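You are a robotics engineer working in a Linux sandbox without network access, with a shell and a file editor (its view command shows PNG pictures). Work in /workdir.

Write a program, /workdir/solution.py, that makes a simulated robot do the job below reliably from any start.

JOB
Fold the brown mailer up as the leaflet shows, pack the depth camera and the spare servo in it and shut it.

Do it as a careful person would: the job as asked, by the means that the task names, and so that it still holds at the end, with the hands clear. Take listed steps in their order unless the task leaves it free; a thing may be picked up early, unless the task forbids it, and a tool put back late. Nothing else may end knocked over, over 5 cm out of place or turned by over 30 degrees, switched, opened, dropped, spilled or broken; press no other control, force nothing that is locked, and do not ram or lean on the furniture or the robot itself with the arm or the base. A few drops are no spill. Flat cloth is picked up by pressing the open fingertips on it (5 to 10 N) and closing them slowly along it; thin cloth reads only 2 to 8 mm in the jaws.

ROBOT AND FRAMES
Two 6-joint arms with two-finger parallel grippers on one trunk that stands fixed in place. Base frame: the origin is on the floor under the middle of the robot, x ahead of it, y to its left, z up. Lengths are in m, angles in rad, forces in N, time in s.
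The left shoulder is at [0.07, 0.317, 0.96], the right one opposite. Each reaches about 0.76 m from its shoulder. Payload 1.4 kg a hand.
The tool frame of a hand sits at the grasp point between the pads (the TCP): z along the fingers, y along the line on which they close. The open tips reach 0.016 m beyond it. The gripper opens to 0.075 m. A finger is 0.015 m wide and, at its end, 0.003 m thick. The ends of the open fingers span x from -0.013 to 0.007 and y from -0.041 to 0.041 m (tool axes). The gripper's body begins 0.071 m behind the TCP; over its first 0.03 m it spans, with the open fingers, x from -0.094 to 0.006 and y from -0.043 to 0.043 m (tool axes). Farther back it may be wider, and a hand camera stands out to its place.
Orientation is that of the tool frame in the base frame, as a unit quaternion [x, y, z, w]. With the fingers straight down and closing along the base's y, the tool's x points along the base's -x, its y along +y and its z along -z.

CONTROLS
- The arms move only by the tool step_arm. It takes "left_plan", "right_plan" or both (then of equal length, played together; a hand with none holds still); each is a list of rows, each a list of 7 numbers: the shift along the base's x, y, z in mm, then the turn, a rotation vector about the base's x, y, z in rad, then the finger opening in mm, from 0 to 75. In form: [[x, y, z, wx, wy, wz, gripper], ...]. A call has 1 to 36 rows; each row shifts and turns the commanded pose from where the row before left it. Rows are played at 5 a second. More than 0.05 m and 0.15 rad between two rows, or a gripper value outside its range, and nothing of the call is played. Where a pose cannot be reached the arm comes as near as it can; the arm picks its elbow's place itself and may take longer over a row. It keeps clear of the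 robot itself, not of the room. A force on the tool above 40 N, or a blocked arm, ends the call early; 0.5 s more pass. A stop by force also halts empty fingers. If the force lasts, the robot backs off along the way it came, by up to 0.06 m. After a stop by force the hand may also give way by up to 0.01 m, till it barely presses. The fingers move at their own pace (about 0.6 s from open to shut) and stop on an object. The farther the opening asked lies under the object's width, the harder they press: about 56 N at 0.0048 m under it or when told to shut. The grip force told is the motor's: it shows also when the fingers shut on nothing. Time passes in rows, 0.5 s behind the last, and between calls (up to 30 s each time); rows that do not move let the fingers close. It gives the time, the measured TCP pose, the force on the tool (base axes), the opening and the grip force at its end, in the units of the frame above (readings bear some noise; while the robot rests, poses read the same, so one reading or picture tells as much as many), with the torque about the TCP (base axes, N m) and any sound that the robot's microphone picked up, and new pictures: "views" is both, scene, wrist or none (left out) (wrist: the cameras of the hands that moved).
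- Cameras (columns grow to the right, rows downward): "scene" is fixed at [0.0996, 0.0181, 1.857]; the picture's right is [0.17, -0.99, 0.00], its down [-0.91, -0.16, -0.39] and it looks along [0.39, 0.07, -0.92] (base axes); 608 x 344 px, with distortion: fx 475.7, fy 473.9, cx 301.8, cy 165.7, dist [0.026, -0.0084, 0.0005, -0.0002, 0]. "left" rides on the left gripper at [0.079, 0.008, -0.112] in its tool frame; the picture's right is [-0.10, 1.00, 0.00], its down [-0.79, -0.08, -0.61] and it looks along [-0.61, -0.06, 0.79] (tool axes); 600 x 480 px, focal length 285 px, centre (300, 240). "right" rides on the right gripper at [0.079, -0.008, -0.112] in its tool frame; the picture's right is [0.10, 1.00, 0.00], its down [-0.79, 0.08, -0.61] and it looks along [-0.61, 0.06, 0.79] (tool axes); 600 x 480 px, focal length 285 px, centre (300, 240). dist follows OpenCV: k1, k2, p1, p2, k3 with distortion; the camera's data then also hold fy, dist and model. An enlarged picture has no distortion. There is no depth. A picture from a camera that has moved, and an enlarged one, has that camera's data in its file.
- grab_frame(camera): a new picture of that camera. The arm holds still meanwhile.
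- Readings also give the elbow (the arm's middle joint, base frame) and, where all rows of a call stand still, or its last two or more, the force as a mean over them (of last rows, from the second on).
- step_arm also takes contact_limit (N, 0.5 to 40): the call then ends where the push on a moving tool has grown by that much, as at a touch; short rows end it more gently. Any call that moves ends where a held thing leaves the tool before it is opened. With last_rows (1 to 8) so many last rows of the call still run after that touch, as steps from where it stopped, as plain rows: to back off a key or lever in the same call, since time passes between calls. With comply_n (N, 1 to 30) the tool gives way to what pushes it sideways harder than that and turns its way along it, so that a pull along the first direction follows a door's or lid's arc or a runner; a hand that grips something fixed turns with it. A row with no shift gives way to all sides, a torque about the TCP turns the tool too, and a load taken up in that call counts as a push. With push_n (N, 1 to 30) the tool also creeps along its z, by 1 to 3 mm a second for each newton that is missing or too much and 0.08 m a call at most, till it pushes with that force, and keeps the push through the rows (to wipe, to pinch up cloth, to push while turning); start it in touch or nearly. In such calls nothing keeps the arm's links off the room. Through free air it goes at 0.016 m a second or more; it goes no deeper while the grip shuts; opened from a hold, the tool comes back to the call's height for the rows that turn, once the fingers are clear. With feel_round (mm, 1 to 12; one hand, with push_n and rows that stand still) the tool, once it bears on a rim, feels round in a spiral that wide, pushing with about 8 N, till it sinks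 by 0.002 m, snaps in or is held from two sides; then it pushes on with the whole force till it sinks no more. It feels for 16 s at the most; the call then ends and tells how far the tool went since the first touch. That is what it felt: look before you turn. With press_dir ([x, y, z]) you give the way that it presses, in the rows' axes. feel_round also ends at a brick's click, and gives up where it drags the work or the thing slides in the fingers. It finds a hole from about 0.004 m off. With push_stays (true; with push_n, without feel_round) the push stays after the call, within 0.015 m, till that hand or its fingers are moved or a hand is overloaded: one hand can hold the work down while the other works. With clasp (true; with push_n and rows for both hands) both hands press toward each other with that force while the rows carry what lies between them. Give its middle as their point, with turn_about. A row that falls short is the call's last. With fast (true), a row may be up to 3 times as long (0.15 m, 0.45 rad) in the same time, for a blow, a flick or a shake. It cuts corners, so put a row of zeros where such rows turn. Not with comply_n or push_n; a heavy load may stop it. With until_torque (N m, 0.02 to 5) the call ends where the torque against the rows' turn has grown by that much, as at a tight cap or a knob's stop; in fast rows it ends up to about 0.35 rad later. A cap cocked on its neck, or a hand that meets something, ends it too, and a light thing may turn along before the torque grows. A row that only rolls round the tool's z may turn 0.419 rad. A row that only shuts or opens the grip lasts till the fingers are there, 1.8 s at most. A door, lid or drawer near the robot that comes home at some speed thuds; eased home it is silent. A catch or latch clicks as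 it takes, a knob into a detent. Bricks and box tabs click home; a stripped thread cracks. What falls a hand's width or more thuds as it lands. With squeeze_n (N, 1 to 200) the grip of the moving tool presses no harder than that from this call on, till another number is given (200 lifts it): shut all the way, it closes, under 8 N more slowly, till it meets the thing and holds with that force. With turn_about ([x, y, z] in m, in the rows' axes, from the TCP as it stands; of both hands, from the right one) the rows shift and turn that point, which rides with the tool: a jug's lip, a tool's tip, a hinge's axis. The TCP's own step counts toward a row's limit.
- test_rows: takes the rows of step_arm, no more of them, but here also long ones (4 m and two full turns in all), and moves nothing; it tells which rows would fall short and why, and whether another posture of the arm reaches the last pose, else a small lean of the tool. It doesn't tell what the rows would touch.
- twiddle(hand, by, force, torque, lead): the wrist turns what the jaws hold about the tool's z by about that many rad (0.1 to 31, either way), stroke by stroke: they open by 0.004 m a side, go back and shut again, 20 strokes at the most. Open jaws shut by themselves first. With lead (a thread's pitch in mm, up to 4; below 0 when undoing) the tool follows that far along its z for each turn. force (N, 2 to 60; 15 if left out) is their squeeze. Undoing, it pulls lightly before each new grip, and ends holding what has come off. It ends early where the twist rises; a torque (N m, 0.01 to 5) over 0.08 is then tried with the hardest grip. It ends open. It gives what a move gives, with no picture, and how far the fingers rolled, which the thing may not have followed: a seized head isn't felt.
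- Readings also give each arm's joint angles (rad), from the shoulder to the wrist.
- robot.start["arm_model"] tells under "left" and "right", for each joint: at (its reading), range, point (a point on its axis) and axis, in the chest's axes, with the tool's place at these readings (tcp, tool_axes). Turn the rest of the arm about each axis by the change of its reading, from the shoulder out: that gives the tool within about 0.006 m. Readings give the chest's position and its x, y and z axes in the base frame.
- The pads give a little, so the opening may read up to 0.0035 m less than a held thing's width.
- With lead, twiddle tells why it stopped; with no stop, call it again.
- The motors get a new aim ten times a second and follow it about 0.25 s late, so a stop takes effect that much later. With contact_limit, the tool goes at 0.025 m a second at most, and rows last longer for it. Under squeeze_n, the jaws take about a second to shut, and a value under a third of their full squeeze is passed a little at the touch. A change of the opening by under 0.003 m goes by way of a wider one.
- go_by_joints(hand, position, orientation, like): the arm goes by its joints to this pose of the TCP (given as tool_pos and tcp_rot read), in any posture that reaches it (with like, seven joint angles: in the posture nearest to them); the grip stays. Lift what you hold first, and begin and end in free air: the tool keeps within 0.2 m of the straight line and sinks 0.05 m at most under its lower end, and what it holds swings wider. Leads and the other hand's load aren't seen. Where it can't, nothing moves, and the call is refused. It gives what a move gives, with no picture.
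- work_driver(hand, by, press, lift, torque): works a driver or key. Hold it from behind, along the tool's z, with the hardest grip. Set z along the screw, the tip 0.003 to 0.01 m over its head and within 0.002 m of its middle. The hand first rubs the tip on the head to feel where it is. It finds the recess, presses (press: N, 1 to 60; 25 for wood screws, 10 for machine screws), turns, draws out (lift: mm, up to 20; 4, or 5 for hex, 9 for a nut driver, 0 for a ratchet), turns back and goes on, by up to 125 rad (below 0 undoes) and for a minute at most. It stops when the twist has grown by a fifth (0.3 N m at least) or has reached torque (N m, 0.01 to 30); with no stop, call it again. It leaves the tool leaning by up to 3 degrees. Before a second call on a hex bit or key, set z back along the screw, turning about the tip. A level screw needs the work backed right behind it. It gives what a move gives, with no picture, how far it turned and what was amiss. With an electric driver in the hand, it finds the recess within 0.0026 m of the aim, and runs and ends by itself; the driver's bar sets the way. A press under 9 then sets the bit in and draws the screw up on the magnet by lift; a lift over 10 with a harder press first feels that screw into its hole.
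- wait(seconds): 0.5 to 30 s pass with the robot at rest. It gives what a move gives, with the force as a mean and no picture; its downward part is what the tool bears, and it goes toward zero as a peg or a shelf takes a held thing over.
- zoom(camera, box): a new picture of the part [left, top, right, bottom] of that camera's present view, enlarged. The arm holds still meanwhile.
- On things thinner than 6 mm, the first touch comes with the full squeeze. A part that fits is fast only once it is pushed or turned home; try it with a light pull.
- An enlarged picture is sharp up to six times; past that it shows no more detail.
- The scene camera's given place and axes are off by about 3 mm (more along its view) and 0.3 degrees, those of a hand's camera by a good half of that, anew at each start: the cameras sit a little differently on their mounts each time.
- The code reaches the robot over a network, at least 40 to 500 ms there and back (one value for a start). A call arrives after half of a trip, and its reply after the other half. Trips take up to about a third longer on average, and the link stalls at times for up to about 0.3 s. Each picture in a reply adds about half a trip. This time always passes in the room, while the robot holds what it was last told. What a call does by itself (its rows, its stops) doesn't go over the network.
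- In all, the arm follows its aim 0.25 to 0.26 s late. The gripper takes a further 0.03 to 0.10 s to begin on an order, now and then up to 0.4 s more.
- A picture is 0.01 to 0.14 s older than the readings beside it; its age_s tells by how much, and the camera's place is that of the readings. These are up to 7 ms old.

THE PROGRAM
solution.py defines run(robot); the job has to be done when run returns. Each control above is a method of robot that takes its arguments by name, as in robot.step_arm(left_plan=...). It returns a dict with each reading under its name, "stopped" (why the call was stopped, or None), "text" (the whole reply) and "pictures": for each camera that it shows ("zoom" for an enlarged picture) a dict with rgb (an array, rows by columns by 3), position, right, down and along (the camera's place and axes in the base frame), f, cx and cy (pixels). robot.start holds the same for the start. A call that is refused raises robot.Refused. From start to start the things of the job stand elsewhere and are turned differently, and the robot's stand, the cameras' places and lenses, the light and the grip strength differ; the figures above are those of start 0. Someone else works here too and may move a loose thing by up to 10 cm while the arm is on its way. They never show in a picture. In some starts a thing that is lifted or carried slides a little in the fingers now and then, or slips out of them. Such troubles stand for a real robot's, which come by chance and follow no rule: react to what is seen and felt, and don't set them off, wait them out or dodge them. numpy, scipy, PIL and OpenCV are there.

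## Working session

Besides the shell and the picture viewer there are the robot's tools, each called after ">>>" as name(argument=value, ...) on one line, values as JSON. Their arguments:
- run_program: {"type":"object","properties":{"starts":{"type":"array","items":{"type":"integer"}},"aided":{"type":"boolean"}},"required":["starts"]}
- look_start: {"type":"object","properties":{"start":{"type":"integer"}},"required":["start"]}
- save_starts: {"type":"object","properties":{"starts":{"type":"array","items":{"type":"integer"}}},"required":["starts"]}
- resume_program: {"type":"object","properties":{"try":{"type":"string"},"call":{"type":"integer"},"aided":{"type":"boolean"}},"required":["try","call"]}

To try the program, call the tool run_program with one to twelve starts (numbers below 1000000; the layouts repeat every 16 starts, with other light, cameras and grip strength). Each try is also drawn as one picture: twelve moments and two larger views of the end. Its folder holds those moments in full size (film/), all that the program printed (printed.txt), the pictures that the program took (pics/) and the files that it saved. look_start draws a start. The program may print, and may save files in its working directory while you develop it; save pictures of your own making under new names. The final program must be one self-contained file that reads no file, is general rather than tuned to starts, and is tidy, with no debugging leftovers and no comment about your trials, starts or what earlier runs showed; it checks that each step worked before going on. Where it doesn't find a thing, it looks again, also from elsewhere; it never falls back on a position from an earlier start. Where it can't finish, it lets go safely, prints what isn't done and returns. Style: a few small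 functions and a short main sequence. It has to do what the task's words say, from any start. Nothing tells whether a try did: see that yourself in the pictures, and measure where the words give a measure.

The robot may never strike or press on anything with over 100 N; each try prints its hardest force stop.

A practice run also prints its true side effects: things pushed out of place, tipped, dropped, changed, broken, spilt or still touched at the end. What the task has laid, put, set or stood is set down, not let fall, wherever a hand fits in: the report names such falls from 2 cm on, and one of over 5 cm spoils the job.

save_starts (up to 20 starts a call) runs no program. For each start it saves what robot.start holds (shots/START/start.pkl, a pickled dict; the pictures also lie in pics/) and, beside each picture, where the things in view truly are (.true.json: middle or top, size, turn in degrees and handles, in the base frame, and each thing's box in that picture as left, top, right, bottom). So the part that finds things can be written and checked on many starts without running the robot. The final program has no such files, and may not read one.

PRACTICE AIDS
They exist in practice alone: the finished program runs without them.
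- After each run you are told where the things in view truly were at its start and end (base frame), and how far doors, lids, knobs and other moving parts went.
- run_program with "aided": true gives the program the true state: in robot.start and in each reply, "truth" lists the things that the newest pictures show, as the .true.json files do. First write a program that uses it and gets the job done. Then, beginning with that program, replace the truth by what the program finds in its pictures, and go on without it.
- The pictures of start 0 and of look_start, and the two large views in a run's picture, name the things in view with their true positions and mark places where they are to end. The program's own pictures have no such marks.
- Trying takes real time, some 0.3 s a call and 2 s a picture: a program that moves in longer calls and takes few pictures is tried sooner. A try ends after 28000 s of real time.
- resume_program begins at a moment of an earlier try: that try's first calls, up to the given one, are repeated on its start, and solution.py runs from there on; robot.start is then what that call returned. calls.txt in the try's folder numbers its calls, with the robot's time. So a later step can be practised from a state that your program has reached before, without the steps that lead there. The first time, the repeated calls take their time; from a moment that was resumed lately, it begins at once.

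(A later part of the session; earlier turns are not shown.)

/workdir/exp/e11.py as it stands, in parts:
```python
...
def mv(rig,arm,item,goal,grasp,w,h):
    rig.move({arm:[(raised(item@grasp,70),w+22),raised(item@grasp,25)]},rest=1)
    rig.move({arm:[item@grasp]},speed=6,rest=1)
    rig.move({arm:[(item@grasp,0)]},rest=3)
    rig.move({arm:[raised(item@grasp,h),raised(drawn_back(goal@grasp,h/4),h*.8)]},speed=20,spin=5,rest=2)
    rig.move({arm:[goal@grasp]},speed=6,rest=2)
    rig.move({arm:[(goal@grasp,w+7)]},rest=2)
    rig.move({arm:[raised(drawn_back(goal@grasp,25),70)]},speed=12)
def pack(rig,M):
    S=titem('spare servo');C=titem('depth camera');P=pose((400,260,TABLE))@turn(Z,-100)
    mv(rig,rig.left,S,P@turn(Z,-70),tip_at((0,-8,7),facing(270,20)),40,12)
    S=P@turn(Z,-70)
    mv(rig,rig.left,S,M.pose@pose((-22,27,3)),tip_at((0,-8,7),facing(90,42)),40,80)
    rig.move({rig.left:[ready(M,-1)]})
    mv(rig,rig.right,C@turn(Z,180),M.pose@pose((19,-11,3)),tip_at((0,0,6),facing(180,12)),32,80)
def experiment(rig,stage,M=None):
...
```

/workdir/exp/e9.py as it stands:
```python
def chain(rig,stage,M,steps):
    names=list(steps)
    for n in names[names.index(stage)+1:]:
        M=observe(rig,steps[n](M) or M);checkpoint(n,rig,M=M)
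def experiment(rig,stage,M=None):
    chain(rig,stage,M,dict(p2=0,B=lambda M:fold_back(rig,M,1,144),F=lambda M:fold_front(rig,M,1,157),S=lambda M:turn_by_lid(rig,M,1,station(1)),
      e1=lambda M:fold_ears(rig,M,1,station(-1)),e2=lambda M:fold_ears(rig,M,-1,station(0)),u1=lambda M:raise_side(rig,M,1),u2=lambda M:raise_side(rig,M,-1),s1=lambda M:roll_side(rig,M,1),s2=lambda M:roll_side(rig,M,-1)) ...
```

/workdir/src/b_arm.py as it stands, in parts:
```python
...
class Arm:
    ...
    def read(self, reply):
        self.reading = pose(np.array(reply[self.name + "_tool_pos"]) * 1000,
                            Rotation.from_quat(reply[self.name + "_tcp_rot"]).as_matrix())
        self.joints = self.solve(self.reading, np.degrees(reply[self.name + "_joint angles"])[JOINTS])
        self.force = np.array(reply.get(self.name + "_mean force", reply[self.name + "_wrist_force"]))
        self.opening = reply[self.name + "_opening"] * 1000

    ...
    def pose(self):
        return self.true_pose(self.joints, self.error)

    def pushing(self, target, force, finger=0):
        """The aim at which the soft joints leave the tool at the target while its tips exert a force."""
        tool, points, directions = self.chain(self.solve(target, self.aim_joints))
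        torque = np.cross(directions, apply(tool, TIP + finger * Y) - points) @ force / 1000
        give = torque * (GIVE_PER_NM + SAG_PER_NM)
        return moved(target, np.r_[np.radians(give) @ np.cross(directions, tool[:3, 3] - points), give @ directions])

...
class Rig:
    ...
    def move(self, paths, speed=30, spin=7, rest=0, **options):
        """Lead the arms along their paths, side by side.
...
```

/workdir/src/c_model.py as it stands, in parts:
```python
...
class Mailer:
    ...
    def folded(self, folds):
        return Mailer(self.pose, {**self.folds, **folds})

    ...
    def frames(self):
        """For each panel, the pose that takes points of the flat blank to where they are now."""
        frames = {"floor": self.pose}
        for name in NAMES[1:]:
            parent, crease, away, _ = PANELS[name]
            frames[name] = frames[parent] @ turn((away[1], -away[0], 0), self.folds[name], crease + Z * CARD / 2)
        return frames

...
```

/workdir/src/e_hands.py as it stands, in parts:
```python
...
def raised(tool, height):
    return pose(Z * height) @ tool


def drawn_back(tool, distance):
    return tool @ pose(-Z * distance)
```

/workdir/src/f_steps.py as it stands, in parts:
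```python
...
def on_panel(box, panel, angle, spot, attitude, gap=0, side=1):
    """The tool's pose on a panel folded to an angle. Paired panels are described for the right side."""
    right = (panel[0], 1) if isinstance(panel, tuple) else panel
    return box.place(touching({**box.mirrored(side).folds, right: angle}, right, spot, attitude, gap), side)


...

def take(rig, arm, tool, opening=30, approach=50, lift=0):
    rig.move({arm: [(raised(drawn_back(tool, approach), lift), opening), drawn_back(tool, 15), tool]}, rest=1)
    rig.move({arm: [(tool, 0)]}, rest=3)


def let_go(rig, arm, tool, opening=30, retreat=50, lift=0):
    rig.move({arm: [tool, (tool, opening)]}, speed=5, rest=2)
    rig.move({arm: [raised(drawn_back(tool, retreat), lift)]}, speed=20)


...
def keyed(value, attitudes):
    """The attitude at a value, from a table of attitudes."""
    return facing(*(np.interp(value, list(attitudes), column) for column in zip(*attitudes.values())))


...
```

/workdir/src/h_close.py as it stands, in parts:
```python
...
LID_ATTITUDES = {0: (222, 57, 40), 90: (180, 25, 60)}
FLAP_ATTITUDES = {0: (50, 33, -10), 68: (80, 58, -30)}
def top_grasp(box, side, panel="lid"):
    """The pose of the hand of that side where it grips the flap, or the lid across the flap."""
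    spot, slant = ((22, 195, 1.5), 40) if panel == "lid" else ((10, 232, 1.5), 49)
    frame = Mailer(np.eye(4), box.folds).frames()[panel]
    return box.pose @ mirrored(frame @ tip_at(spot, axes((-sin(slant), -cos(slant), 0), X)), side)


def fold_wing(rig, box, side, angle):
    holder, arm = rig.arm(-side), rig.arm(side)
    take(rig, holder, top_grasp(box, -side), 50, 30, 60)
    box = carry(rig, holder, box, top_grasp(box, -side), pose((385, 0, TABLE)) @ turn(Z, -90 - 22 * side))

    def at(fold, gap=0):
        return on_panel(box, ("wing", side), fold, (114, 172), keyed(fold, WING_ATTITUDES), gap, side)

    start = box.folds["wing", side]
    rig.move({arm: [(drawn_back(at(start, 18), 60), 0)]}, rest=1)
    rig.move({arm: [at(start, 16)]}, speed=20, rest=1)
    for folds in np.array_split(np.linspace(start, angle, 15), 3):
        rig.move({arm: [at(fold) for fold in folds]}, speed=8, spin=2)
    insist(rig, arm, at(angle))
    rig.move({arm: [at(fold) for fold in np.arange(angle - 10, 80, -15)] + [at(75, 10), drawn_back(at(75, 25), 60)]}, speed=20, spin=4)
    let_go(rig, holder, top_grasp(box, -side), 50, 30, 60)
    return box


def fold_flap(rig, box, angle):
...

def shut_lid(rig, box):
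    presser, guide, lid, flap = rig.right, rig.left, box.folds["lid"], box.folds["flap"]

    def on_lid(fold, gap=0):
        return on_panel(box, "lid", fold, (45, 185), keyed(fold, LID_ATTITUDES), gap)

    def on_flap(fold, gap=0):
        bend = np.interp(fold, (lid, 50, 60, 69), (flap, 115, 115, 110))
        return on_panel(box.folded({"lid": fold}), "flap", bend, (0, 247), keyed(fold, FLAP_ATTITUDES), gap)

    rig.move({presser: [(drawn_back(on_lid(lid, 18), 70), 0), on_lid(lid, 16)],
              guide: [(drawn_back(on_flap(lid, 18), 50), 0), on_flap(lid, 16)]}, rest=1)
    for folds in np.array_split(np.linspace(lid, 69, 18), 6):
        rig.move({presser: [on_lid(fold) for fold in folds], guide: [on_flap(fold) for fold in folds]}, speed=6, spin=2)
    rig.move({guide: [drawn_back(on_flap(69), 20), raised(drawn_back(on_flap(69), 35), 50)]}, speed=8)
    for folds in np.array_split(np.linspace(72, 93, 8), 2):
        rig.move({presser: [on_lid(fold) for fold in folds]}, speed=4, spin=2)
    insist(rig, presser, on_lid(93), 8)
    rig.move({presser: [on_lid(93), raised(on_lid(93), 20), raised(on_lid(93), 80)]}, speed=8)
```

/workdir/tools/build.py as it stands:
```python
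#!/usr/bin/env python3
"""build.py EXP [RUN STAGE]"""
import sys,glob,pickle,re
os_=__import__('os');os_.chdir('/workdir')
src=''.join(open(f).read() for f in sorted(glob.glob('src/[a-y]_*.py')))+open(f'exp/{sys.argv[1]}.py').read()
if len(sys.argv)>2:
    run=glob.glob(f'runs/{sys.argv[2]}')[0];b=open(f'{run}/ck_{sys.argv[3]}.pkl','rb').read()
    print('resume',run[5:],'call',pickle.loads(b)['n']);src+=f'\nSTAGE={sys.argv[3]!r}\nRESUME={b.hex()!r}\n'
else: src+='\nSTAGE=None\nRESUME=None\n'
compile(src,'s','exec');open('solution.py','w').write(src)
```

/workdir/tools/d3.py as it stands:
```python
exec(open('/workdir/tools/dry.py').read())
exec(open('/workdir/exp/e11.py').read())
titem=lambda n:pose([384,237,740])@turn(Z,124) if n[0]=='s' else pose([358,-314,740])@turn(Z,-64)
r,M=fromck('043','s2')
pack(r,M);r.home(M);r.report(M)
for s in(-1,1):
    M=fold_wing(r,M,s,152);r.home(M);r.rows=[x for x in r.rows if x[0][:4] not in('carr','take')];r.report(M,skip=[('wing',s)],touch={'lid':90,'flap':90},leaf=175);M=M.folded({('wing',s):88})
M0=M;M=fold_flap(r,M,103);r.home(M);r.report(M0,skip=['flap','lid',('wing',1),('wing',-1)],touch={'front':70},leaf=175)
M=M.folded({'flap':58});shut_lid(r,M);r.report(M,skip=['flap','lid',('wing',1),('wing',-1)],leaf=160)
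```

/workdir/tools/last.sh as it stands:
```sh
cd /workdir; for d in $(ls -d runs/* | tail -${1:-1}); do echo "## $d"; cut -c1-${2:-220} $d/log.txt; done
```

>>> resume_program(try="043_start11", call=288, aided=true)

```text
start 11: the program ran to its end; ended at 625 s after 0 calls; force stops 0; side effects: none; picture: runs/045_start11/film.png
truly, at the start (base frame, m): brown mailer middle [0.416, -0.017, 0.741], turned -96.0 degrees; depth camera middle [0.358, -0.314, 0.749], turned -64.0 degrees; brown mailer inside top [0.42, -0.017, 0.743], turned -96.0 degrees; spare servo middle [0.383, 0.296, 0.75], turned 124.0 degrees; brown mailer left front ear middle [0.347, 0.094, 0.741], turned to -0.0 degrees (shut 90.0, open 0.0); brown mailer left outer wall middle [0.429, 0.097, 0.741], turned to -0.0 degrees (shut 90.0, open 0.0); brown mailer front wall middle [0.335, -0.008, 0.741], turned to 0.0 degrees (shut 90.0, open 0.0); brown mailer left wall top middle [0.432, 0.13, 0.741], turned to -0.0 degrees (shut 90.0, open 0.0); brown mailer left inner wall middle [0.436, 0.163, 0.741], turned to -0.0 degrees (shut 90.0, open 0.0); brown mailer right front ear middle [0.325, -0.11, 0.741], turned to -0.0 degrees (shut 90.0, open 0.0); brown mailer left back ear middle [0.508, 0.076, 0.741], turned to 0.0 degrees (shut 90.0, open 0.0); brown mailer right outer wall middle [0.404, -0.13, 0.741], turned to -0.0 degrees (shut 90.0, open 0.0); brown mailer right wall top middle [0.4, -0.164, 0.741], turned to -0.0 degrees (shut 90.0, open 0.0); brown mailer back wall middle [0.498, -0.026, 0.741], turned to -0.0 degrees (shut 90.0, open 0.0); brown mailer right inner wall middle [0.397, -0.196, 0.741], turned to -0.0 degrees (shut 90.0, open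 0.0); brown mailer right back ear middle [0.485, -0.127, 0.741], turned to 0.0 degrees (shut 90.0, open 0.0)
truly, at the end (base frame, m): brown mailer middle [0.424, 0.011, 0.741], turned -93.0 degrees; depth camera middle [0.358, -0.314, 0.749], turned -64.0 degrees; brown mailer inside top [0.428, 0.011, 0.743], turned -93.0 degrees; spare servo middle [0.384, 0.237, 0.75], turned 124.0 degrees; brown mailer right lid wing middle [0.473, -0.086, 0.852], turned to -0.2 degrees (shut 90.0, open 0.0); brown mailer left lid wing middle [0.483, 0.102, 0.852], turned to 0.1 degrees (shut 90.0, open 0.0); brown mailer right wall top middle [0.42, -0.069, 0.803], turned to 82.4 degrees (shut 90.0, open 0.0); brown mailer left wall top middle [0.429, 0.091, 0.803], turned to 82.0 degrees (shut 90.0, open 0.0); brown mailer right outer wall middle [0.42, -0.072, 0.772], turned to 89.6 degrees (shut 90.0, open 0.0); brown mailer left front ear middle [0.398, 0.093, 0.772], turned to 89.5 degrees (shut 90.0, open 0.0); brown mailer right inner wall middle [0.42, -0.065, 0.774], turned to 96.8 degrees (shut 90.0, open 0.0); brown mailer left outer wall middle [0.429, 0.095, 0.772], turned to 89.6 degrees (shut 90.0, open 0.0); brown mailer left inner wall middle [0.429, 0.087, 0.774], turned to 97.2 degrees (shut 90.0, open 0.0); brown mailer right back ear middle [0.45, -0.071, 0.771], turned to 89.4 degrees (shut 90.0, open 0.0); brown mailer left back ear middle [0.459, 0.089, 0.771], turned to 89.4 degrees (shut 90.0, open 0.0); brown mailer tuck flap middle [0.474, 0.008, 0.929], turned to 10.5 degrees (shut 90.0, open 0.0)
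truly, parts that move: brown mailer left front ear turns from 90 (shut) to 0 (open) degrees: -0 at the start, -0 to 89.5 on the way, 89.5 at the end; brown mailer left outer wall turns from 90 (shut) to 0 (open) degrees: -0 at the start, -0 to 89.6 on the way, 89.6 at the end; brown mailer front wall turns from 90 (shut) to 0 (open) degrees: 0 at the start, 0 to 0 on the way, 0 at the end; brown mailer left wall top turns from 90 (shut) to 0 (open) degrees: -0 at the start, -0 to 82 on the way, 82 at the end; brown mailer left inner wall turns from 90 (shut) to 0 (open) degrees: -0 at the start, -0 to 97.2 on the way, 97.2 at the end; brown mailer right front ear turns from 90 (shut) to 0 (open) degrees: -0 at the start, -0 to -0 on the way, -0 at the end; brown mailer left back ear turns from 90 (shut) to 0 (open) degrees: 0 at the start, 0 to 89.4 on the way, 89.4 at the end; brown mailer right outer wall turns from 90 (shut) to 0 (open) degrees: -0 at the start, -0 to 89.6 on the way, 89.6 at the end
EXC
```

```bash
cd /workdir && sh tools/last.sh
```

```text
## runs/045_start11
k['state'].items()} if ck else {}))
         ~~~~~~~~~~^^^^^^^^^^^^^^^^^^^^^^^^^^^^^^^^^^^^^^^^^^^^^^^^^^^^^^^^^^^^^^^^^^^^^^^^^^^^^^^^^^^^^^^^^^^^^^^^^^^^^^^^^^^^^
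  File "solution.py", line 964, in experiment
    chain(rig,stage,M,dict(s2=0,pk=lambda M:pack(rig,M),w1=lambda M:fold_wing(rig,M,-1,152),w2=lambda M:fold_wing(rig,M,1,152),fl=lambda M:fold_flap(rig,M,103),sh=lambda M:shut_lid(rig,M)))
    ^^^^^
NameError: name 'chain' is not defined

end t=624
```

```bash
cd /workdir && head -4 exp/e9.py >> src/y_dev.py && sed -i 1,4d exp/e9.py && sed -i 's/((22, 195, 1.5), 40)/((24, 195, 1.5), 50)/; s/50, 30, 60)/50, 80)/; s/pose((385, 0, TABLE)) @ turn(Z, -90 - 22 \* side)/pose((380, 15 * side, TABLE)) @ turn(Z, -90 - 22 * side)/' src/h_close.py && sed -i 's/(19,-11,3)/(19,-10,3)/' exp/e11.py && python3 - <<'EOF'
s=open('/workdir/src/f_steps.py').read()
s=s.replace(', lift=0','').replace('raised(drawn_back(tool, approach), lift)','drawn_back(tool, approach)').replace('raised(drawn_back(tool, retreat), lift)','drawn_back(tool, retreat)')
open('/workdir/src/f_steps.py','w').write(s)
s=open('/workdir/exp/e11.py').read()
s=s.replace('raised(item@grasp,h),','raised(item@grasp,h),pose((0,np.sign(item[1,3])*(150 if h>50 else 0),h))@goal@grasp,')
open('/workdir/exp/e11.py','w').write(s)
EOF
python3 tools/d3.py | grep -v "R(inner,1)@[0-9]*=9"; python3 tools/build.py e11 043_start11 s2
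```

```text
   mv:8 93 Rflap@85=6 Lj6@15=8
   mv:9 37 Lfloor@18=7 Lj6@0=8 Llid@18=9 L(inner,-1)@18=10
   mv:10 9 Rfront@6=-1 L(inner,-1)@3=5 L(top,-1)@3=6 Lfloor@3=7 L(frontear,-1)@3=8 Lj6@0=8
   mv:11 24 L(inner,-1)@8=5 Rfront@16=6 L(top,-1)@8=6 Lj6@7=7 L(frontear,-1)@8=9
   let_go:36 4 Rj4@3=-6 Rreach@3=3 Rleaf@3=9
   home:21 10 Rj4@0=4
   let_go:36 4 Lj4@3=-6 Lreach@3=3 Lleaf@3=8
   home:21 10 Lj4@0=4
resume 043_start11 call 288
```

>>> resume_program(try="043_start11", call=288, aided=true)

```text
start 11: the program ran to its end; ended at 870 s after 108 calls; force stops 0; side effects: none; picture: runs/046_start11/film.png
truly, at the start (base frame, m): brown mailer middle [0.416, -0.017, 0.741], turned -96.0 degrees; depth camera middle [0.358, -0.314, 0.749], turned -64.0 degrees; brown mailer inside top [0.42, -0.017, 0.743], turned -96.0 degrees; spare servo middle [0.383, 0.296, 0.75], turned 124.0 degrees; brown mailer left front ear middle [0.347, 0.094, 0.741], turned to -0.0 degrees (shut 90.0, open 0.0); brown mailer left outer wall middle [0.429, 0.097, 0.741], turned to -0.0 degrees (shut 90.0, open 0.0); brown mailer front wall middle [0.335, -0.008, 0.741], turned to 0.0 degrees (shut 90.0, open 0.0); brown mailer left wall top middle [0.432, 0.13, 0.741], turned to -0.0 degrees (shut 90.0, open 0.0); brown mailer left inner wall middle [0.436, 0.163, 0.741], turned to -0.0 degrees (shut 90.0, open 0.0); brown mailer right front ear middle [0.325, -0.11, 0.741], turned to -0.0 degrees (shut 90.0, open 0.0); brown mailer left back ear middle [0.508, 0.076, 0.741], turned to 0.0 degrees (shut 90.0, open 0.0); brown mailer right outer wall middle [0.404, -0.13, 0.741], turned to -0.0 degrees (shut 90.0, open 0.0); brown mailer right wall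 top middle [0.4, -0.164, 0.741], turned to -0.0 degrees (shut 90.0, open 0.0); brown mailer back wall middle [0.498, -0.026, 0.741], turned to -0.0 degrees (shut 90.0, open 0.0); brown mailer right inner wall middle [0.397, -0.196, 0.741], turned to -0.0 degrees (shut 90.0, open 0.0); brown mailer right back ear middle [0.485, -0.127, 0.741], turned to 0.0 degrees (shut 90.0, open 0.0)
truly, at the end (base frame, m): brown mailer middle [0.399, 0.004, 0.741], turned -126.0 degrees; depth camera middle [0.378, 0.007, 0.752], turned 53.0 degrees; brown mailer inside top [0.402, 0.002, 0.743], turned -126.0 degrees; spare servo middle [0.433, 0.012, 0.753], turned -125.0 degrees; brown mailer right lid wing middle [0.354, -0.052, 0.817], turned to 90.2 degrees (shut 90.0, open 0.0); brown mailer right wall top middle [0.351, -0.06, 0.803], turned to 82.4 degrees (shut 90.0, open 0.0); brown mailer tuck flap middle [0.357, 0.035, 0.855], turned to 62.2 degrees (shut 90.0, open 0.0); brown mailer left lid wing middle [0.439, 0.064, 0.817], turned to 89.7 degrees (shut 90.0, open 0.0); brown mailer right outer wall middle [0.349, -0.063, 0.772], turned to 89.6 degrees (shut 90.0, open 0.0); brown mailer left wall top middle [0.446, 0.069, 0.803], turned to 82.1 degrees (shut 90.0, open 0.0); brown mailer right inner wall middle [0.353, -0.057, 0.774], turned to 96.8 degrees (shut 90.0, open 0.0); brown mailer left outer wall middle [0.448, 0.072, 0.772], turned to 89.6 degrees (shut 90.0, open 0.0); brown mailer lid middle [0.408, -0.002, 0.834], turned to 49.7 degrees (shut 90.0, open 0.0); brown mailer front wall middle [0.356, 0.036, 0.772], turned to 88.0 degrees (shut 90.0, open 0.0); brown mailer back wall middle [0.44, -0.026, 0.772], turned to 91.3 degrees (shut 90.0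, open 0.0)
truly, parts that move: brown mailer left front ear turns from 90 (shut) to 0 (open) degrees: -0 at the start, -0 to 89.5 on the way, 89.4 at the end; brown mailer left outer wall turns from 90 (shut) to 0 (open) degrees: -0 at the start, -0 to 89.6 on the way, 89.6 at the end; brown mailer front wall turns from 90 (shut) to 0 (open) degrees: 0 at the start, 0 to 88.4 on the way, 88 at the end; brown mailer left wall top turns from 90 (shut) to 0 (open) degrees: -0 at the start, -0 to 82.1 on the way, 82.1 at the end; brown mailer left inner wall turns from 90 (shut) to 0 (open) degrees: -0 at the start, -0 to 97.2 on the way, 97.1 at the end; brown mailer right front ear turns from 90 (shut) to 0 (open) degrees: -0 at the start, -0 to 89.4 on the way, 89.4 at the end; brown mailer left back ear turns from 90 (shut) to 0 (open) degrees: 0 at the start, 0 to 89.5 on the way, 89.5 at the end; brown mailer right outer wall turns from 90 (shut) to 0 (open) degrees: -0 at the start, -0 to 89.6 on the way, 89.6 at the end
```

```bash
cd /workdir && sh tools/last.sh 1 170
```

```text
## runs/046_start11
{'name': 'spare servo', 'centre': [0.384, 0.237, 0.75], 'size': [0.054, 0.041, 0.02], 'yaw': 124.0, 'tilt': 0, 'foot_top_z': [0.74, 0.76]}
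{'name': 'depth camera', 'centre': [0.358, -0.314, 0.749], 'size': [0.09, 0.032, 0.018], 'yaw': -64.0, 'tilt': 0, 'foot_top_z': [0.74, 0.758]}
291 mv l(-229 -47 34)g62.6 B=88 F=87 LB=89 LF=90 Li=97 Lo=90 Lt=82 RB=89 Ri=97 Ro=90 Rt=82
292 mv l(-229 -46 9)g62.6
293 mv l(-229 -45 9)g39.7
294 mv l(-256 -37 21)g39.7 flap=10
295 mv l(-257 -38 9)g39.7
296 mv l(-256 -39 8)g46.7
297 mv l(-249 -34 99)g46.7
298 mv l(-257 -41 33)g62.5
299 mv l(-257 -39 9)g62.5
300 mv l(-255 -40 8)g39.8
301 mv l(-21 5 90)g39.8
302 mv l(-25 18 11)g39.8
303 mv l(-23 19 11)g46.8
304 mv l(-21 3 96)g46.8
305 pack l(-223 -71 170)g46.8
306 mv r(324 -50 37)g54.0
307 mv r(325 -49 11)g54.0
308 mv r(324 -50 11)g31.2
310 mv r(19 -9 97)g31.2
311 !! the right forearm leant on something, up to 8 N
311 mv r(12 -5 27)F(4 -2 19)g31.1 d(-2 3 1) B=82 lid=-3
312 !! the right forearm leant on something, up to 7 N
312 mv r(8 0 32)g39.1 lid=-2
313 !! the right forearm leant on something, up to 6 N
313 mv r(21 -12 104)g39.1 flap=20 lid=1
314 observe r(226 -57 173) l(-222 -76 170)
317 snap
   at [428.  13.] -92 lid=1 flap=20 B=82 F=87 LB=90 LF=89 Lo=90 Lt=82 Li=97 RB=90 RF=89 Ro=90 Rt=82 Ri=97
318 == CK pk t=701
319 take r(21 69 150)g50.0 RF=89
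320 take r(21 70 149)g2.4 d(-1 -2 0) flap=3
321 carry r(18 65 153)F(-1 -9 -2)g2.4 d(15 -43 23) tilt2 F=85
322 carry r(18 69 149)g2.4 d(-2 -7 0) F=87
323 fold_win l(-161 110 155)F(-1 -7 -0) flap=2
324 fold_win l(-122 80 116)
325 fold_win l(-112 43 121) d(1 -6 1) Lw=30
326 fold_win l(-80 23 119) Lw=80
327 fold_win l(-45 40 117) Lw=144
328 insist l(-43 41 119) d(-0 2 0) Lw=146
329 insist l(-39 45 124) Lw=153
330 insist l(-37 44 126) Lw=155
331 fold_win l(-156 25 164) Lw=90
332 let_go r(19 70 147)g50.2 flap=10
333 let_go r(74 64 190)g50.2
334 observe r(188 -120 173)g73.0 l(-225 47 171)
337 snap
   at [381. -17.] -68 lid=1 flap=10 B=82 F=87 Lw=90 LB=90 LF=89 Lo=90 Lt=82 Li=97 RB=90 RF=89 Ro=90 Rt=82 Ri=97
338 == CK w1 t=745
339 take l(-27 65 144)g49.6
340 take l(-26 68 144)g2.3 d(0 -2 0) flap=2
341 carry l(-24 66 149)F(2 -8 -1)g2.2 d(-31 -3 -43) tilt2
342 carry l(-24 69 146)g2.2 d(-0 -8 0) tilt1
343 fold_win r(152 116 158)F(1 -7 -1) tilt1
344 fold_win r(113 87 121)
345 fold_win r(106 54 124) d(-2 -7 -1) Rw=24 lid=-0
346 fold_win r(77 33 122) Rw=84
347 fold_win r(42 42 121) d(-0 9 1) Rw=150 lid=1
348 insist r(41 44 122) Rw=151
349 insist r(38 45 125) Rw=154
350 insist r(37 44 126)
351 fold_win r(153 27 168) Rw=90
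352 let_go l(-24 69 143)g49.9 flap=10
353 let_go l(-75 64 184)g49.9
354 observe r(221 50 174) l(-191 -123 170)g73.0
357 snap
   at [380.  17.] -112 lid=1 flap=10 B=82 F=87 Lw=90 LB=90 LF=89 Lo=90 Lt=82 Li=97 Rw=90 RB=90 RF=89 Ro=90 Rt=82 Ri=97
358 == CK w2 t=788
359 take r(46 -54 43)g29.8
360 take r(47 -56 43)g2.5 d(-1 2 0)
361 fold_fla r(48 -57 41)F(3 -0 16)g2.5
362 take l(-9 66 179)F(-1 10 1)g44.9
363 take l(-10 68 179)g2.2 tilt1 flap=8
365 fold_fla l(-7 98 152)g2.2 flap=98 lid=-24
366 fold_fla l(-7 44 175)g2.0 tilt3 F=88 flap=61 lid=3
367 let_go l(-7 44 175)g25.1 tilt3 flap=60 lid=-2
368 let_go l(-56 14 195)g25.0 tilt2 flap=57
369 carry r(47 -53 46)g2.5 d(6 20 -11) tilt1
370 carry r(47 -53 44)g2.5 d(-3 1 0) tilt1
371 let_go r(46 -51 44)g29.5 lid=-4
372 let_go r(66 -54 86)g29.5
373 observe r(209 93 173) l(-165 -151 170)
376 snap
   at [398.   4.] -123 lid=-4 flap=57 B=82 F=88 Lw=90 LB=90 LF=89 Lo=90 Lt=82 Li=97 Rw=90 RB=90 RF=89 Ro=90 Rt=82 Ri=97
377 == CK fl t=830
378 shut_lid r(44 93 130)F(-4 7 -0) l(1 67 203)
379 shut_lid r(43 66 137)F(-4 7 -0) l(0 37 183)F(-0 7 1) flap=66 lid=4
380 shut_lid r(44 50 137) l(1 7 167) B=88 flap=78 lid=11
381 shut_lid r(43 34 133) l(1 -12 144) B=91 flap=98 lid=18
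382 shut_lid r(43 21 127) l(2 -22 121) flap=114 lid=26
383 shut_lid r(41 10 118) l(3 -34 96) flap=118 lid=38
384 shut_lid r(41 -1 107) l(4 -45 74) d(-0 2 -1) flap=113 lid=50
385 shut_lid l(-2 -69 148) flap=67
386 shut_lid r(41 -8 94) lid=62
387 shut_lid r(41 -12 80) lid=75
388 insist r(42 -12 75) lid=80
389 insist r(43 -11 73) lid=81
390 insist r(44 -10 72) flap=62
391 shut_lid r(42 -10 153) lid=50
392 observe r(202 98 173) l(-157 -166 171)
395 snap
   at [399.   4.] -126 lid=50 flap=62 B=91 F=88 Lw=90 LB=90 LF=89 Lo=90 Lt=82 Li=97 Rw=90 RB=90 RF=89 Ro=90 Rt=82 Ri=97
396 == CK sh t=870
end t=870
```

```bash
cd /workdir && python3 - <<'EOF'
s=open('src/h_close.py').read()
s=s.replace('''    def on_lid(fold, gap=0):
        return on_panel(box, "lid"''','''    def lowered(fold):
        return box.folded({"lid": fold, "back": np.interp(fold, (lid, lid + 20), (box.folds["back"], 91))})

    def on_lid(fold, gap=0):
        return on_panel(lowered(fold), "lid"''').replace('on_panel(box.folded({"lid": fold}), "flap"','on_panel(lowered(fold), "flap"')
s=s.replace('''    rig.move({guide: [drawn_back(on_flap(69), 20)''','''    rig.move({presser: [on_lid(72)]}, speed=4, rest=5)
    rig.move({guide: [drawn_back(on_flap(69), 20)''')
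open('src/h_close.py','w').write(s)
EOF
python3 tools/build.py e11 046_start11 fl
```

```text
resume 046_start11 call 377
```

>>> resume_program(try="046_start11", call=377, aided=true)

```text
start 11: the program ran to its end; ended at 872 s after 20 calls; force stops 0; side effects: none; picture: runs/047_start11/film.png
truly, at the start (base frame, m): brown mailer middle [0.416, -0.017, 0.741], turned -96.0 degrees; depth camera middle [0.358, -0.314, 0.749], turned -64.0 degrees; brown mailer inside top [0.42, -0.017, 0.743], turned -96.0 degrees; spare servo middle [0.383, 0.296, 0.75], turned 124.0 degrees; brown mailer left front ear middle [0.347, 0.094, 0.741], turned to -0.0 degrees (shut 90.0, open 0.0); brown mailer left outer wall middle [0.429, 0.097, 0.741], turned to -0.0 degrees (shut 90.0, open 0.0); brown mailer front wall middle [0.335, -0.008, 0.741], turned to 0.0 degrees (shut 90.0, open 0.0); brown mailer left wall top middle [0.432, 0.13, 0.741], turned to -0.0 degrees (shut 90.0, open 0.0); brown mailer left inner wall middle [0.436, 0.163, 0.741], turned to -0.0 degrees (shut 90.0, open 0.0); brown mailer right front ear middle [0.325, -0.11, 0.741], turned to -0.0 degrees (shut 90.0, open 0.0); brown mailer left back ear middle [0.508, 0.076, 0.741], turned to 0.0 degrees (shut 90.0, open 0.0); brown mailer right outer wall middle [0.404, -0.13, 0.741], turned to -0.0 degrees (shut 90.0, open 0.0); brown mailer right wall top middle [0.4, -0.164, 0.741], turned to -0.0 degrees (shut 90.0, open 0.0); brown mailer back wall middle [0.498, -0.026, 0.741], turned to -0.0 degrees (shut 90.0, open 0.0); brown mailer right inner wall middle [0.397, -0.196, 0.741], turned to -0.0 degrees (shut 90.0, open 0.0); brown mailer right back ear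 middle [0.485, -0.127, 0.741], turned to 0.0 degrees (shut 90.0, open 0.0)
truly, at the end (base frame, m): brown mailer middle [0.41, -0.007, 0.741], turned -130.0 degrees; depth camera middle [0.389, -0.002, 0.752], turned 49.0 degrees; spare servo middle [0.444, -0.001, 0.753], turned -128.0 degrees; brown mailer right wall top middle [0.359, -0.068, 0.803], turned to 82.4 degrees (shut 90.0, open 0.0); brown mailer right lid wing middle [0.362, -0.06, 0.812], turned to 90.1 degrees (shut 90.0, open 0.0); brown mailer tuck flap middle [0.366, 0.03, 0.866], turned to 18.7 degrees (shut 90.0, open 0.0); brown mailer right outer wall middle [0.357, -0.071, 0.772], turned to 89.6 degrees (shut 90.0, open 0.0); brown mailer right inner wall middle [0.362, -0.066, 0.774], turned to 96.8 degrees (shut 90.0, open 0.0); brown mailer left lid wing middle [0.454, 0.051, 0.813], turned to 89.6 degrees (shut 90.0, open 0.0); brown mailer left front ear middle [0.438, 0.074, 0.772], turned to 89.4 degrees (shut 90.0, open 0.0); brown mailer lid middle [0.417, -0.013, 0.831], turned to 54.2 degrees (shut 90.0, open 0.0); brown mailer left wall top middle [0.462, 0.055, 0.803], turned to 82.1 degrees (shut 90.0, open 0.0); brown mailer back wall middle [0.45, -0.039, 0.772], turned to 91.3 degrees (shut 90.0, open 0.0); brown mailer left outer wall middle [0.464, 0.057, 0.772], turned to 89.6 degrees (shut 90.0, open 0.0); brown mailer front wall middle [0.37, 0.027, 0.772], turned to 87.2 degrees (shut 90.0, open 0.0)
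truly, parts that move: brown mailer left front ear turns from 90 (shut) to 0 (open) degrees: -0 at the start, -0 to 89.5 on the way, 89.4 at the end; brown mailer left outer wall turns from 90 (shut) to 0 (open) degrees: -0 at the start, -0 to 89.6 on the way, 89.6 at the end; brown mailer front wall turns from 90 (shut) to 0 (open) degrees: 0 at the start, 0 to 88.4 on the way, 87.2 at the end; brown mailer left wall top turns from 90 (shut) to 0 (open) degrees: -0 at the start, -0 to 82.1 on the way, 82.1 at the end; brown mailer left inner wall turns from 90 (shut) to 0 (open) degrees: -0 at the start, -0 to 97.2 on the way, 97.1 at the end; brown mailer right front ear turns from 90 (shut) to 0 (open) degrees: -0 at the start, -0 to -0 on the way, -0 at the end; brown mailer left back ear turns from 90 (shut) to 0 (open) degrees: 0 at the start, 0 to 89.7 on the way, 89.7 at the end; brown mailer right outer wall turns from 90 (shut) to 0 (open) degrees: -0 at the start, -0 to 89.6 on the way, 89.6 at the end
```

```bash
cd /workdir && sh tools/last.sh 1 170
```

```text
## runs/047_start11
378 shut_lid r(44 93 129)F(-4 7 -1) l(0 67 203) B=82 F=88 LB=90 Lt=82 Lw=90 RB=90 Ri=97 Ro=90 Rt=82 Rw=90 flap=57 lid=-4
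379 shut_lid r(43 58 138)F(-3 6 -2) l(-0 25 181)F(-1 8 2) Li=97 flap=65 lid=8
380 shut_lid r(43 32 136) l(-1 -14 158) B=91 flap=79 lid=15
381 shut_lid r(43 15 130) l(-0 -32 130) LF=89 flap=92 lid=29
382 shut_lid r(43 1 121) l(2 -44 107) d(1 3 -1) flap=95 lid=42
383 shut_lid r(43 -18 108) l(4 -59 82) d(-0 10 -3) flap=86 lid=57
384 shut_lid r(43 -29 98) l(6 -68 61) d(0 4 -2) flap=79 lid=66
385 shut_lid r(43 -31 95) flap=74 lid=69
386 shut_lid l(2 -95 134) flap=57
387 shut_lid r(42 -34 83) lid=77
388 shut_lid r(42 -36 69)F(3 2 8) flap=42 lid=85
389 insist r(42 -36 66)F(8 -0 14) flap=26 lid=86
390 insist r(43 -36 64)F(4 2 18) flap=4 lid=88
391 insist r(43 -36 63)F(7 2 19) flap=2
392 shut_lid r(43 -33 144) flap=19 lid=54
393 observe r(193 96 174) l(-146 -192 170) Lo=90
396 snap
   at [410.  -7.] -130 lid=54 flap=19 B=91 F=87 Lw=90 LB=90 LF=89 Lo=90 Lt=82 Li=97 Rw=90 RB=90 RF=89 Ro=90 Rt=82 Ri=97
397 == CK sh t=872
end t=872
```

```bash
cd /workdir && python3 - <<'EOF'
s=open('src/h_close.py').read()
a=s.index('def shut_lid')
s=s[:a]+'''def shut_lid(rig, box):
    presser, guide, lid, flap = rig.right, rig.left, box.folds["lid"], box.folds["flap"]

    def lowered(fold):
        return box.folded({"lid": fold, "back": np.interp(fold, (lid, lid + 20), (box.folds["back"], 91)),
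                           "flap": np.interp(fold, (lid, 45, 60, 70), (flap, 116, 116, 108))})

    def on_lid(fold, gap=0, force=0):
        tool = on_panel(lowered(fold), "lid", fold, (35, 185), keyed(fold, LID_ATTITUDES), gap)
        return presser.pushing(tool, force * lowered(fold).frames()["lid"][:3, 2])

    def on_flap(fold, gap=0):
        spot = (0, np.interp(fold, (25, 70), (257, 242)))
        return on_panel(lowered(fold), "flap", lowered(fold).folds["flap"], spot, keyed(fold, FLAP_ATTITUDES), gap)

    rig.move({presser: [(drawn_back(on_lid(lid, 18), 70), 0), on_lid(lid, 16)],
              guide: [(drawn_back(on_flap(lid, 18), 50), 0), on_flap(lid, 16)]}, rest=1)
    for folds in np.array_split(np.linspace(lid, 70, 18), 6):
        rig.move({presser: [on_lid(fold, 0, np.interp(fold, (lid, 45), (0, 6))) for fold in folds],
                  guide: [on_flap(fold) for fold in folds]}, speed=6, spin=2)
    rig.move({presser: [on_lid(75, 0, 6)]}, speed=4, rest=5)
    rig.move({guide: [drawn_back(on_flap(70), 20), raised(drawn_back(on_flap(70), 35), 50)]}, speed=8)
    for folds in np.array_split(np.linspace(75, 91, 8), 2):
        rig.move({presser: [on_lid(fold, 0, 6) for fold in folds]}, speed=4, spin=2)
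    rig.move({presser: [on_lid(91, 0, 14)]}, speed=4, rest=35)
    rig.move({presser: [on_lid(90), raised(on_lid(90), 20), raised(on_lid(90), 80)]}, speed=8)
'''
s=s.replace("fold_flap(rig,M,103)","")
open('src/h_close.py','w').write(s)
EOF
sed -i 's/fold_flap(rig,M,103)/fold_flap(rig,M,110)/' exp/e11.py; python3 tools/build.py e11 046_start11 w2
```

```text
resume 046_start11 call 358
```

>>> resume_program(try="046_start11", call=358, aided=true)

```text
start 11: the program ran to its end; ended at 874 s after 38 calls; force stops 0; side effects: none; picture: runs/048_start11/film.png
truly, at the start (base frame, m): brown mailer middle [0.416, -0.017, 0.741], turned -96.0 degrees; depth camera middle [0.358, -0.314, 0.749], turned -64.0 degrees; brown mailer inside top [0.42, -0.017, 0.743], turned -96.0 degrees; spare servo middle [0.383, 0.296, 0.75], turned 124.0 degrees; brown mailer left front ear middle [0.347, 0.094, 0.741], turned to -0.0 degrees (shut 90.0, open 0.0); brown mailer left outer wall middle [0.429, 0.097, 0.741], turned to -0.0 degrees (shut 90.0, open 0.0); brown mailer front wall middle [0.335, -0.008, 0.741], turned to 0.0 degrees (shut 90.0, open 0.0); brown mailer left wall top middle [0.432, 0.13, 0.741], turned to -0.0 degrees (shut 90.0, open 0.0); brown mailer left inner wall middle [0.436, 0.163, 0.741], turned to -0.0 degrees (shut 90.0, open 0.0); brown mailer right front ear middle [0.325, -0.11, 0.741], turned to -0.0 degrees (shut 90.0, open 0.0); brown mailer left back ear middle [0.508, 0.076, 0.741], turned to 0.0 degrees (shut 90.0, open 0.0); brown mailer right outer wall middle [0.404, -0.13, 0.741], turned to -0.0 degrees (shut 90.0, open 0.0); brown mailer right wall top middle [0.4, -0.164, 0.741], turned to -0.0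 degrees (shut 90.0, open 0.0); brown mailer back wall middle [0.498, -0.026, 0.741], turned to -0.0 degrees (shut 90.0, open 0.0); brown mailer right inner wall middle [0.397, -0.196, 0.741], turned to -0.0 degrees (shut 90.0, open 0.0); brown mailer right back ear middle [0.485, -0.127, 0.741], turned to 0.0 degrees (shut 90.0, open 0.0)
truly, at the end (base frame, m): brown mailer middle [0.402, -0.002, 0.741], turned -134.0 degrees; depth camera middle [0.383, 0.003, 0.752], turned 46.0 degrees; spare servo middle [0.437, 0.0, 0.753], turned -132.0 degrees; brown mailer tuck flap middle [0.36, 0.038, 0.866], turned to 19.3 degrees (shut 90.0, open 0.0); brown mailer right wall top middle [0.346, -0.06, 0.803], turned to 82.4 degrees (shut 90.0, open 0.0); brown mailer right lid wing middle [0.349, -0.052, 0.812], turned to 90.1 degrees (shut 90.0, open 0.0); brown mailer right outer wall middle [0.344, -0.063, 0.772], turned to 89.6 degrees (shut 90.0, open 0.0); brown mailer right inner wall middle [0.349, -0.057, 0.774], turned to 96.8 degrees (shut 90.0, open 0.0); brown mailer left lid wing middle [0.449, 0.053, 0.812], turned to 89.6 degrees (shut 90.0, open 0.0); brown mailer left front ear middle [0.435, 0.077, 0.772], turned to 89.4 degrees (shut 90.0, open 0.0); brown mailer left wall top middle [0.457, 0.056, 0.803], turned to 82.1 degrees (shut 90.0, open 0.0); brown mailer lid middle [0.408, -0.008, 0.831], turned to 54.2 degrees (shut 90.0, open 0.0); brown mailer front wall middle [0.363, 0.034, 0.772], turned to 87.3 degrees (shut 90.0, open 0.0); brown mailer left outer wall middle [0.459, 0.059, 0.772], turned to 89.6 degrees (shut 90.0, open 0.0); brown mailer back wall middle [0.438, -0.037, 0.772], turned to 91.3 degrees (shut 90.0, open 0.0)
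truly, parts that move: brown mailer left front ear turns from 90 (shut) to 0 (open) degrees: -0 at the start, -0 to 89.5 on the way, 89.4 at the end; brown mailer left outer wall turns from 90 (shut) to 0 (open) degrees: -0 at the start, -0 to 89.6 on the way, 89.6 at the end; brown mailer front wall turns from 90 (shut) to 0 (open) degrees: 0 at the start, 0 to 88.5 on the way, 87.3 at the end; brown mailer left wall top turns from 90 (shut) to 0 (open) degrees: -0 at the start, -0 to 82.1 on the way, 82.1 at the end; brown mailer left inner wall turns from 90 (shut) to 0 (open) degrees: -0 at the start, -0 to 97.2 on the way, 97.1 at the end; brown mailer right front ear turns from 90 (shut) to 0 (open) degrees: -0 at the start, -0 to -0 on the way, -0 at the end; brown mailer left back ear turns from 90 (shut) to 0 (open) degrees: 0 at the start, 0 to 89.5 on the way, 89.5 at the end; brown mailer right outer wall turns from 90 (shut) to 0 (open) degrees: -0 at the start, -0 to 89.6 on the way, 89.6 at the end
```

```bash
cd /workdir && sh tools/last.sh 1 170
```

```text
## runs/048_start11
359 take r(46 -54 43)g29.8 B=83 F=87 LF=89 Li=97 Lo=90 Lt=82 RB=90 Ri=97 Ro=90 Rt=82 Rw=90
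360 take r(47 -56 43)g2.5 d(-1 2 0)
361 fold_fla r(48 -56 42)F(2 1 16)g2.5
362 take l(-11 66 179)F(-1 10 1)g44.9 Lw=90 flap=10
363 take l(-10 69 181)g2.2 lid=1
365 fold_fla l(-8 96 150)g2.0 flap=107 lid=-26
366 fold_fla l(-7 45 177)g2.2 tilt3 F=88 flap=64 lid=1
367 let_go l(-7 43 175)g25.1 tilt3 lid=-5
368 let_go l(-55 14 195)g25.1 tilt2 flap=62
369 carry r(46 -54 46)g2.5 d(7 22 -11) tilt2
370 carry r(47 -54 44)g2.5 d(-4 0 0) tilt1
371 let_go r(45 -52 45)g30.5
372 let_go r(66 -54 86)g30.5 lid=-6
373 observe r(208 92 173) l(-164 -153 170)
376 snap
   at [399.   3.] -123 lid=-6 flap=62 B=82 F=88 Lw=90 LB=90 LF=89 Lo=90 Lt=82 Li=97 Rw=90 RB=90 RF=89 Ro=90 Rt=82 Ri=97
377 == CK fl t=832
378 shut_lid r(35 96 128) l(1 62 207)
379 shut_lid r(31 63 139)F(-4 6 -1) l(-2 22 181) d(1 -4 -2) B=85 flap=74 lid=2
380 shut_lid r(33 33 135)F(-5 5 -0) l(-1 -20 152) B=91 flap=88 lid=14
381 shut_lid r(34 16 127) l(-0 -35 121) flap=100 lid=28
382 shut_lid r(36 1 118) l(2 -44 97) flap=107 lid=42
383 shut_lid r(37 -11 103) l(3 -54 76) d(1 5 -4) flap=98 lid=58
384 shut_lid r(38 -18 89) l(5 -61 59) d(0 3 -2) flap=86 lid=69
385 shut_lid r(37 -20 82) d(0 3 -2) flap=73 lid=75
386 shut_lid l(4 -84 137) flap=62
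387 shut_lid r(37 -21 74) lid=82
388 shut_lid r(37 -21 66)F(8 2 15) flap=34 lid=86
390 shut_lid r(39 -22 62)F(5 3 24) F=87 flap=2 lid=88
391 shut_lid r(33 -20 145) d(-1 -1 -1) flap=19 lid=54
392 observe r(184 121 171) l(-135 -190 171)
395 snap
   at [402.  -2.] -134 lid=54 flap=19 B=91 F=87 Lw=90 LB=90 LF=89 Lo=90 Lt=82 Li=97 Rw=90 RB=90 RF=89 Ro=90 Rt=82 Ri=97
396 == CK sh t=874
end t=874
```

```bash
cd /workdir && python3 - <<'EOF'
s=open('src/h_close.py').read()
a=s.index('def shut_lid')
s=s[:a]+'''def shut_lid(rig, box):
    presser, guide, lid, flap = rig.right, rig.left, box.folds["lid"], box.folds["flap"]
    stop = on_panel(box, "back", 90, (5, 96), keyed(0, LID_ATTITUDES), -1)

    def lowered(fold):
        return box.folded({"lid": fold, "back": np.interp(fold, (lid, lid + 20), (box.folds["back"], 91)),
                           "flap": np.interp(fold, (lid, 15, 45, 62, 72), (flap, 98, 120, 120, 114))})

    def on_lid(fold, gap=0):
        return on_panel(lowered(fold), "lid", fold, (30, 180), keyed(fold, LID_ATTITUDES), gap)

    def on_flap(fold, gap=0):
        return on_panel(lowered(fold), "flap", lowered(fold).folds["flap"], (0, 244), keyed(fold, FLAP_ATTITUDES), gap)

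    rig.move({presser: [(drawn_back(stop, 90), 0), drawn_back(stop, 25)],
              guide: [(drawn_back(on_flap(lid, 18), 50), 0), on_flap(lid, 16)]}, rest=1)
    rig.move({presser: [stop]}, speed=5)
    for folds in np.array_split(np.linspace(lid, 72, 21), 7):
        lag = pose(np.clip(guide.aim[:3, 3] - guide.pose[:3, 3], -8, 8))
        rig.move({guide: [lag @ on_flap(fold) for fold in folds]}, speed=6, spin=2)
    rig.move({guide: [guide.aim]}, rest=15)
    rig.move({presser: [drawn_back(stop, 15), raised(drawn_back(stop, 15), 55), on_lid(70, 20)]}, speed=20, spin=5)
    rig.move({presser: [on_lid(75)]}, speed=5, rest=1)
    rig.move({guide: [on_flap(72), drawn_back(on_flap(72), 20), raised(drawn_back(on_flap(72), 35), 50)]}, speed=8)
    rig.move({presser: [on_lid(fold) for fold in (80, 85, 91)]}, speed=4, spin=2)
    rig.move({presser: [presser.pushing(on_lid(91), -12 * Z)]}, speed=4, rest=35)
    rig.move({presser: [on_lid(90), raised(on_lid(90), 20), raised(on_lid(90), 80)]}, speed=8)
'''
open('src/h_close.py','w').write(s)
EOF
python3 tools/build.py e11 048_start11 fl
```

```text
resume 048_start11 call 377
```

>>> resume_program(try="048_start11", call=377, aided=true)

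```text
start 11: the program ran to its end; ended at 884 s after 22 calls; force stops 0; side effects: none; picture: runs/049_start11/film.png
truly, at the start (base frame, m): brown mailer middle [0.416, -0.017, 0.741], turned -96.0 degrees; depth camera middle [0.358, -0.314, 0.749], turned -64.0 degrees; brown mailer inside top [0.42, -0.017, 0.743], turned -96.0 degrees; spare servo middle [0.383, 0.296, 0.75], turned 124.0 degrees; brown mailer left front ear middle [0.347, 0.094, 0.741], turned to -0.0 degrees (shut 90.0, open 0.0); brown mailer left outer wall middle [0.429, 0.097, 0.741], turned to -0.0 degrees (shut 90.0, open 0.0); brown mailer front wall middle [0.335, -0.008, 0.741], turned to 0.0 degrees (shut 90.0, open 0.0); brown mailer left wall top middle [0.432, 0.13, 0.741], turned to -0.0 degrees (shut 90.0, open 0.0); brown mailer left inner wall middle [0.436, 0.163, 0.741], turned to -0.0 degrees (shut 90.0, open 0.0); brown mailer right front ear middle [0.325, -0.11, 0.741], turned to -0.0 degrees (shut 90.0, open 0.0); brown mailer left back ear middle [0.508, 0.076, 0.741], turned to 0.0 degrees (shut 90.0, open 0.0); brown mailer right outer wall middle [0.404, -0.13, 0.741], turned to -0.0 degrees (shut 90.0, open 0.0); brown mailer right wall top middle [0.4, -0.164, 0.741], turned to -0.0 degrees (shut 90.0, open 0.0); brown mailer back wall middle [0.498, -0.026, 0.741], turned to -0.0 degrees (shut 90.0, open 0.0); brown mailer right inner wall middle [0.397, -0.196, 0.741], turned to -0.0 degrees (shut 90.0, open 0.0); brown mailer right back ear middle [0.485, -0.127, 0.741], turned to 0.0 degrees (shut 90.0, open 0.0)
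truly, at the end (base frame, m): brown mailer middle [0.353, 0.047, 0.741], turned -147.0 degrees; depth camera middle [0.338, 0.055, 0.752], turned 32.0 degrees; brown mailer inside top [0.355, 0.044, 0.743], turned -147.0 degrees; spare servo middle [0.39, 0.039, 0.753], turned -146.0 degrees; brown mailer left lid wing middle [0.428, 0.065, 0.851], turned to 89.5 degrees (shut 90.0, open 0.0); brown mailer left wall top middle [0.421, 0.09, 0.803], turned to 82.1 degrees (shut 90.0, open 0.0); brown mailer left front ear middle [0.405, 0.115, 0.771], turned to 89.4 degrees (shut 90.0, open 0.0); brown mailer tuck flap middle [0.364, 0.03, 0.913], turned to 63.5 degrees (shut 90.0, open 0.0); brown mailer front wall middle [0.325, 0.091, 0.772], turned to 88.1 degrees (shut 90.0, open 0.0); brown mailer left outer wall middle [0.424, 0.092, 0.772], turned to 89.6 degrees (shut 90.0, open 0.0); brown mailer right lid wing middle [0.306, -0.013, 0.851], turned to 90.0 degrees (shut 90.0, open 0.0); brown mailer lid middle [0.379, 0.007, 0.852], turned to 2.0 degrees (shut 90.0, open 0.0); brown mailer right wall top middle [0.286, 0.004, 0.803], turned to 82.4 degrees (shut 90.0, open 0.0); brown mailer back wall middle [0.381, 0.004, 0.772], turned to 91.3 degrees (shut 90.0, open 0.0); brown mailer right inner wall middle [0.289, 0.006, 0.774], turned to 96.8 degrees (shut 90.0, open 0.0); brown mailer right outer wall middle [0.283, 0.002, 0.772], turned to 89.6 degrees (shut 90.0, open 0.0)
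truly, parts that move: brown mailer left front ear turns from 90 (shut) to 0 (open) degrees: -0 at the start, -0 to 89.4 on the way, 89.4 at the end; brown mailer left outer wall turns from 90 (shut) to 0 (open) degrees: -0 at the start, -0 to 89.6 on the way, 89.6 at the end; brown mailer front wall turns from 90 (shut) to 0 (open) degrees: 0 at the start, 0 to 88.5 on the way, 88.1 at the end; brown mailer left wall top turns from 90 (shut) to 0 (open) degrees: -0 at the start, -0 to 82.1 on the way, 82.1 at the end; brown mailer left inner wall turns from 90 (shut) to 0 (open) degrees: -0 at the start, -0 to 97.2 on the way, 97.1 at the end; brown mailer right front ear turns from 90 (shut) to 0 (open) degrees: -0 at the start, -0 to -0 on the way, -0 at the end; brown mailer left back ear turns from 90 (shut) to 0 (open) degrees: 0 at the start, 0 to 0 on the way, 0 at the end; brown mailer right outer wall turns from 90 (shut) to 0 (open) degrees: -0 at the start, -0 to 89.6 on the way, 89.6 at the end
```

```bash
cd /workdir && sh tools/last.sh 1 170
```

```text
## runs/049_start11
378 shut_lid r(18 69 65) l(1 71 198) B=82 F=88 Li=97 Lt=82 Lw=90 RB=90 Ri=97 Ro=90 Rt=82 Rw=90 flap=62 lid=-6
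379 shut_lid r(4 60 53) d(-2 -5 0) Lo=90
380 shut_lid l(0 42 176)F(-1 8 2) flap=78 lid=1
381 shut_lid l(2 1 154) B=88 flap=95 lid=12
382 shut_lid l(2 -14 134) B=91 flap=108 lid=15
383 shut_lid l(1 -28 112) flap=64 lid=0
384 shut_lid l(0 -30 100) LF=89
385 shut_lid l(2 -36 79)
386 shut_lid l(1 -41 61)
387 shut_lid l(1 -41 61)
388 shut_lid r(20 50 111) d(5 -41 -17) lid=2
389 shut_lid r(22 51 89) d(1 -7 -3)
390 shut_lid l(13 -20 131)
391 shut_lid r(19 54 68) d(1 -6 -3) lid=6
393 shut_lid r(32 64 51) d(1 -2 -1) lid=3
394 shut_lid r(15 60 145)
395 observe r(136 227 172) l(-101 -149 170)
398 snap
   at [353.  47.] -147 lid=2 flap=64 B=91 F=88 Lw=90 LB=90 LF=89 Lo=90 Lt=82 Li=97 Rw=90 RB=90 RF=89 Ro=90 Rt=82 Ri=97
399 == CK sh t=884
end t=884
```

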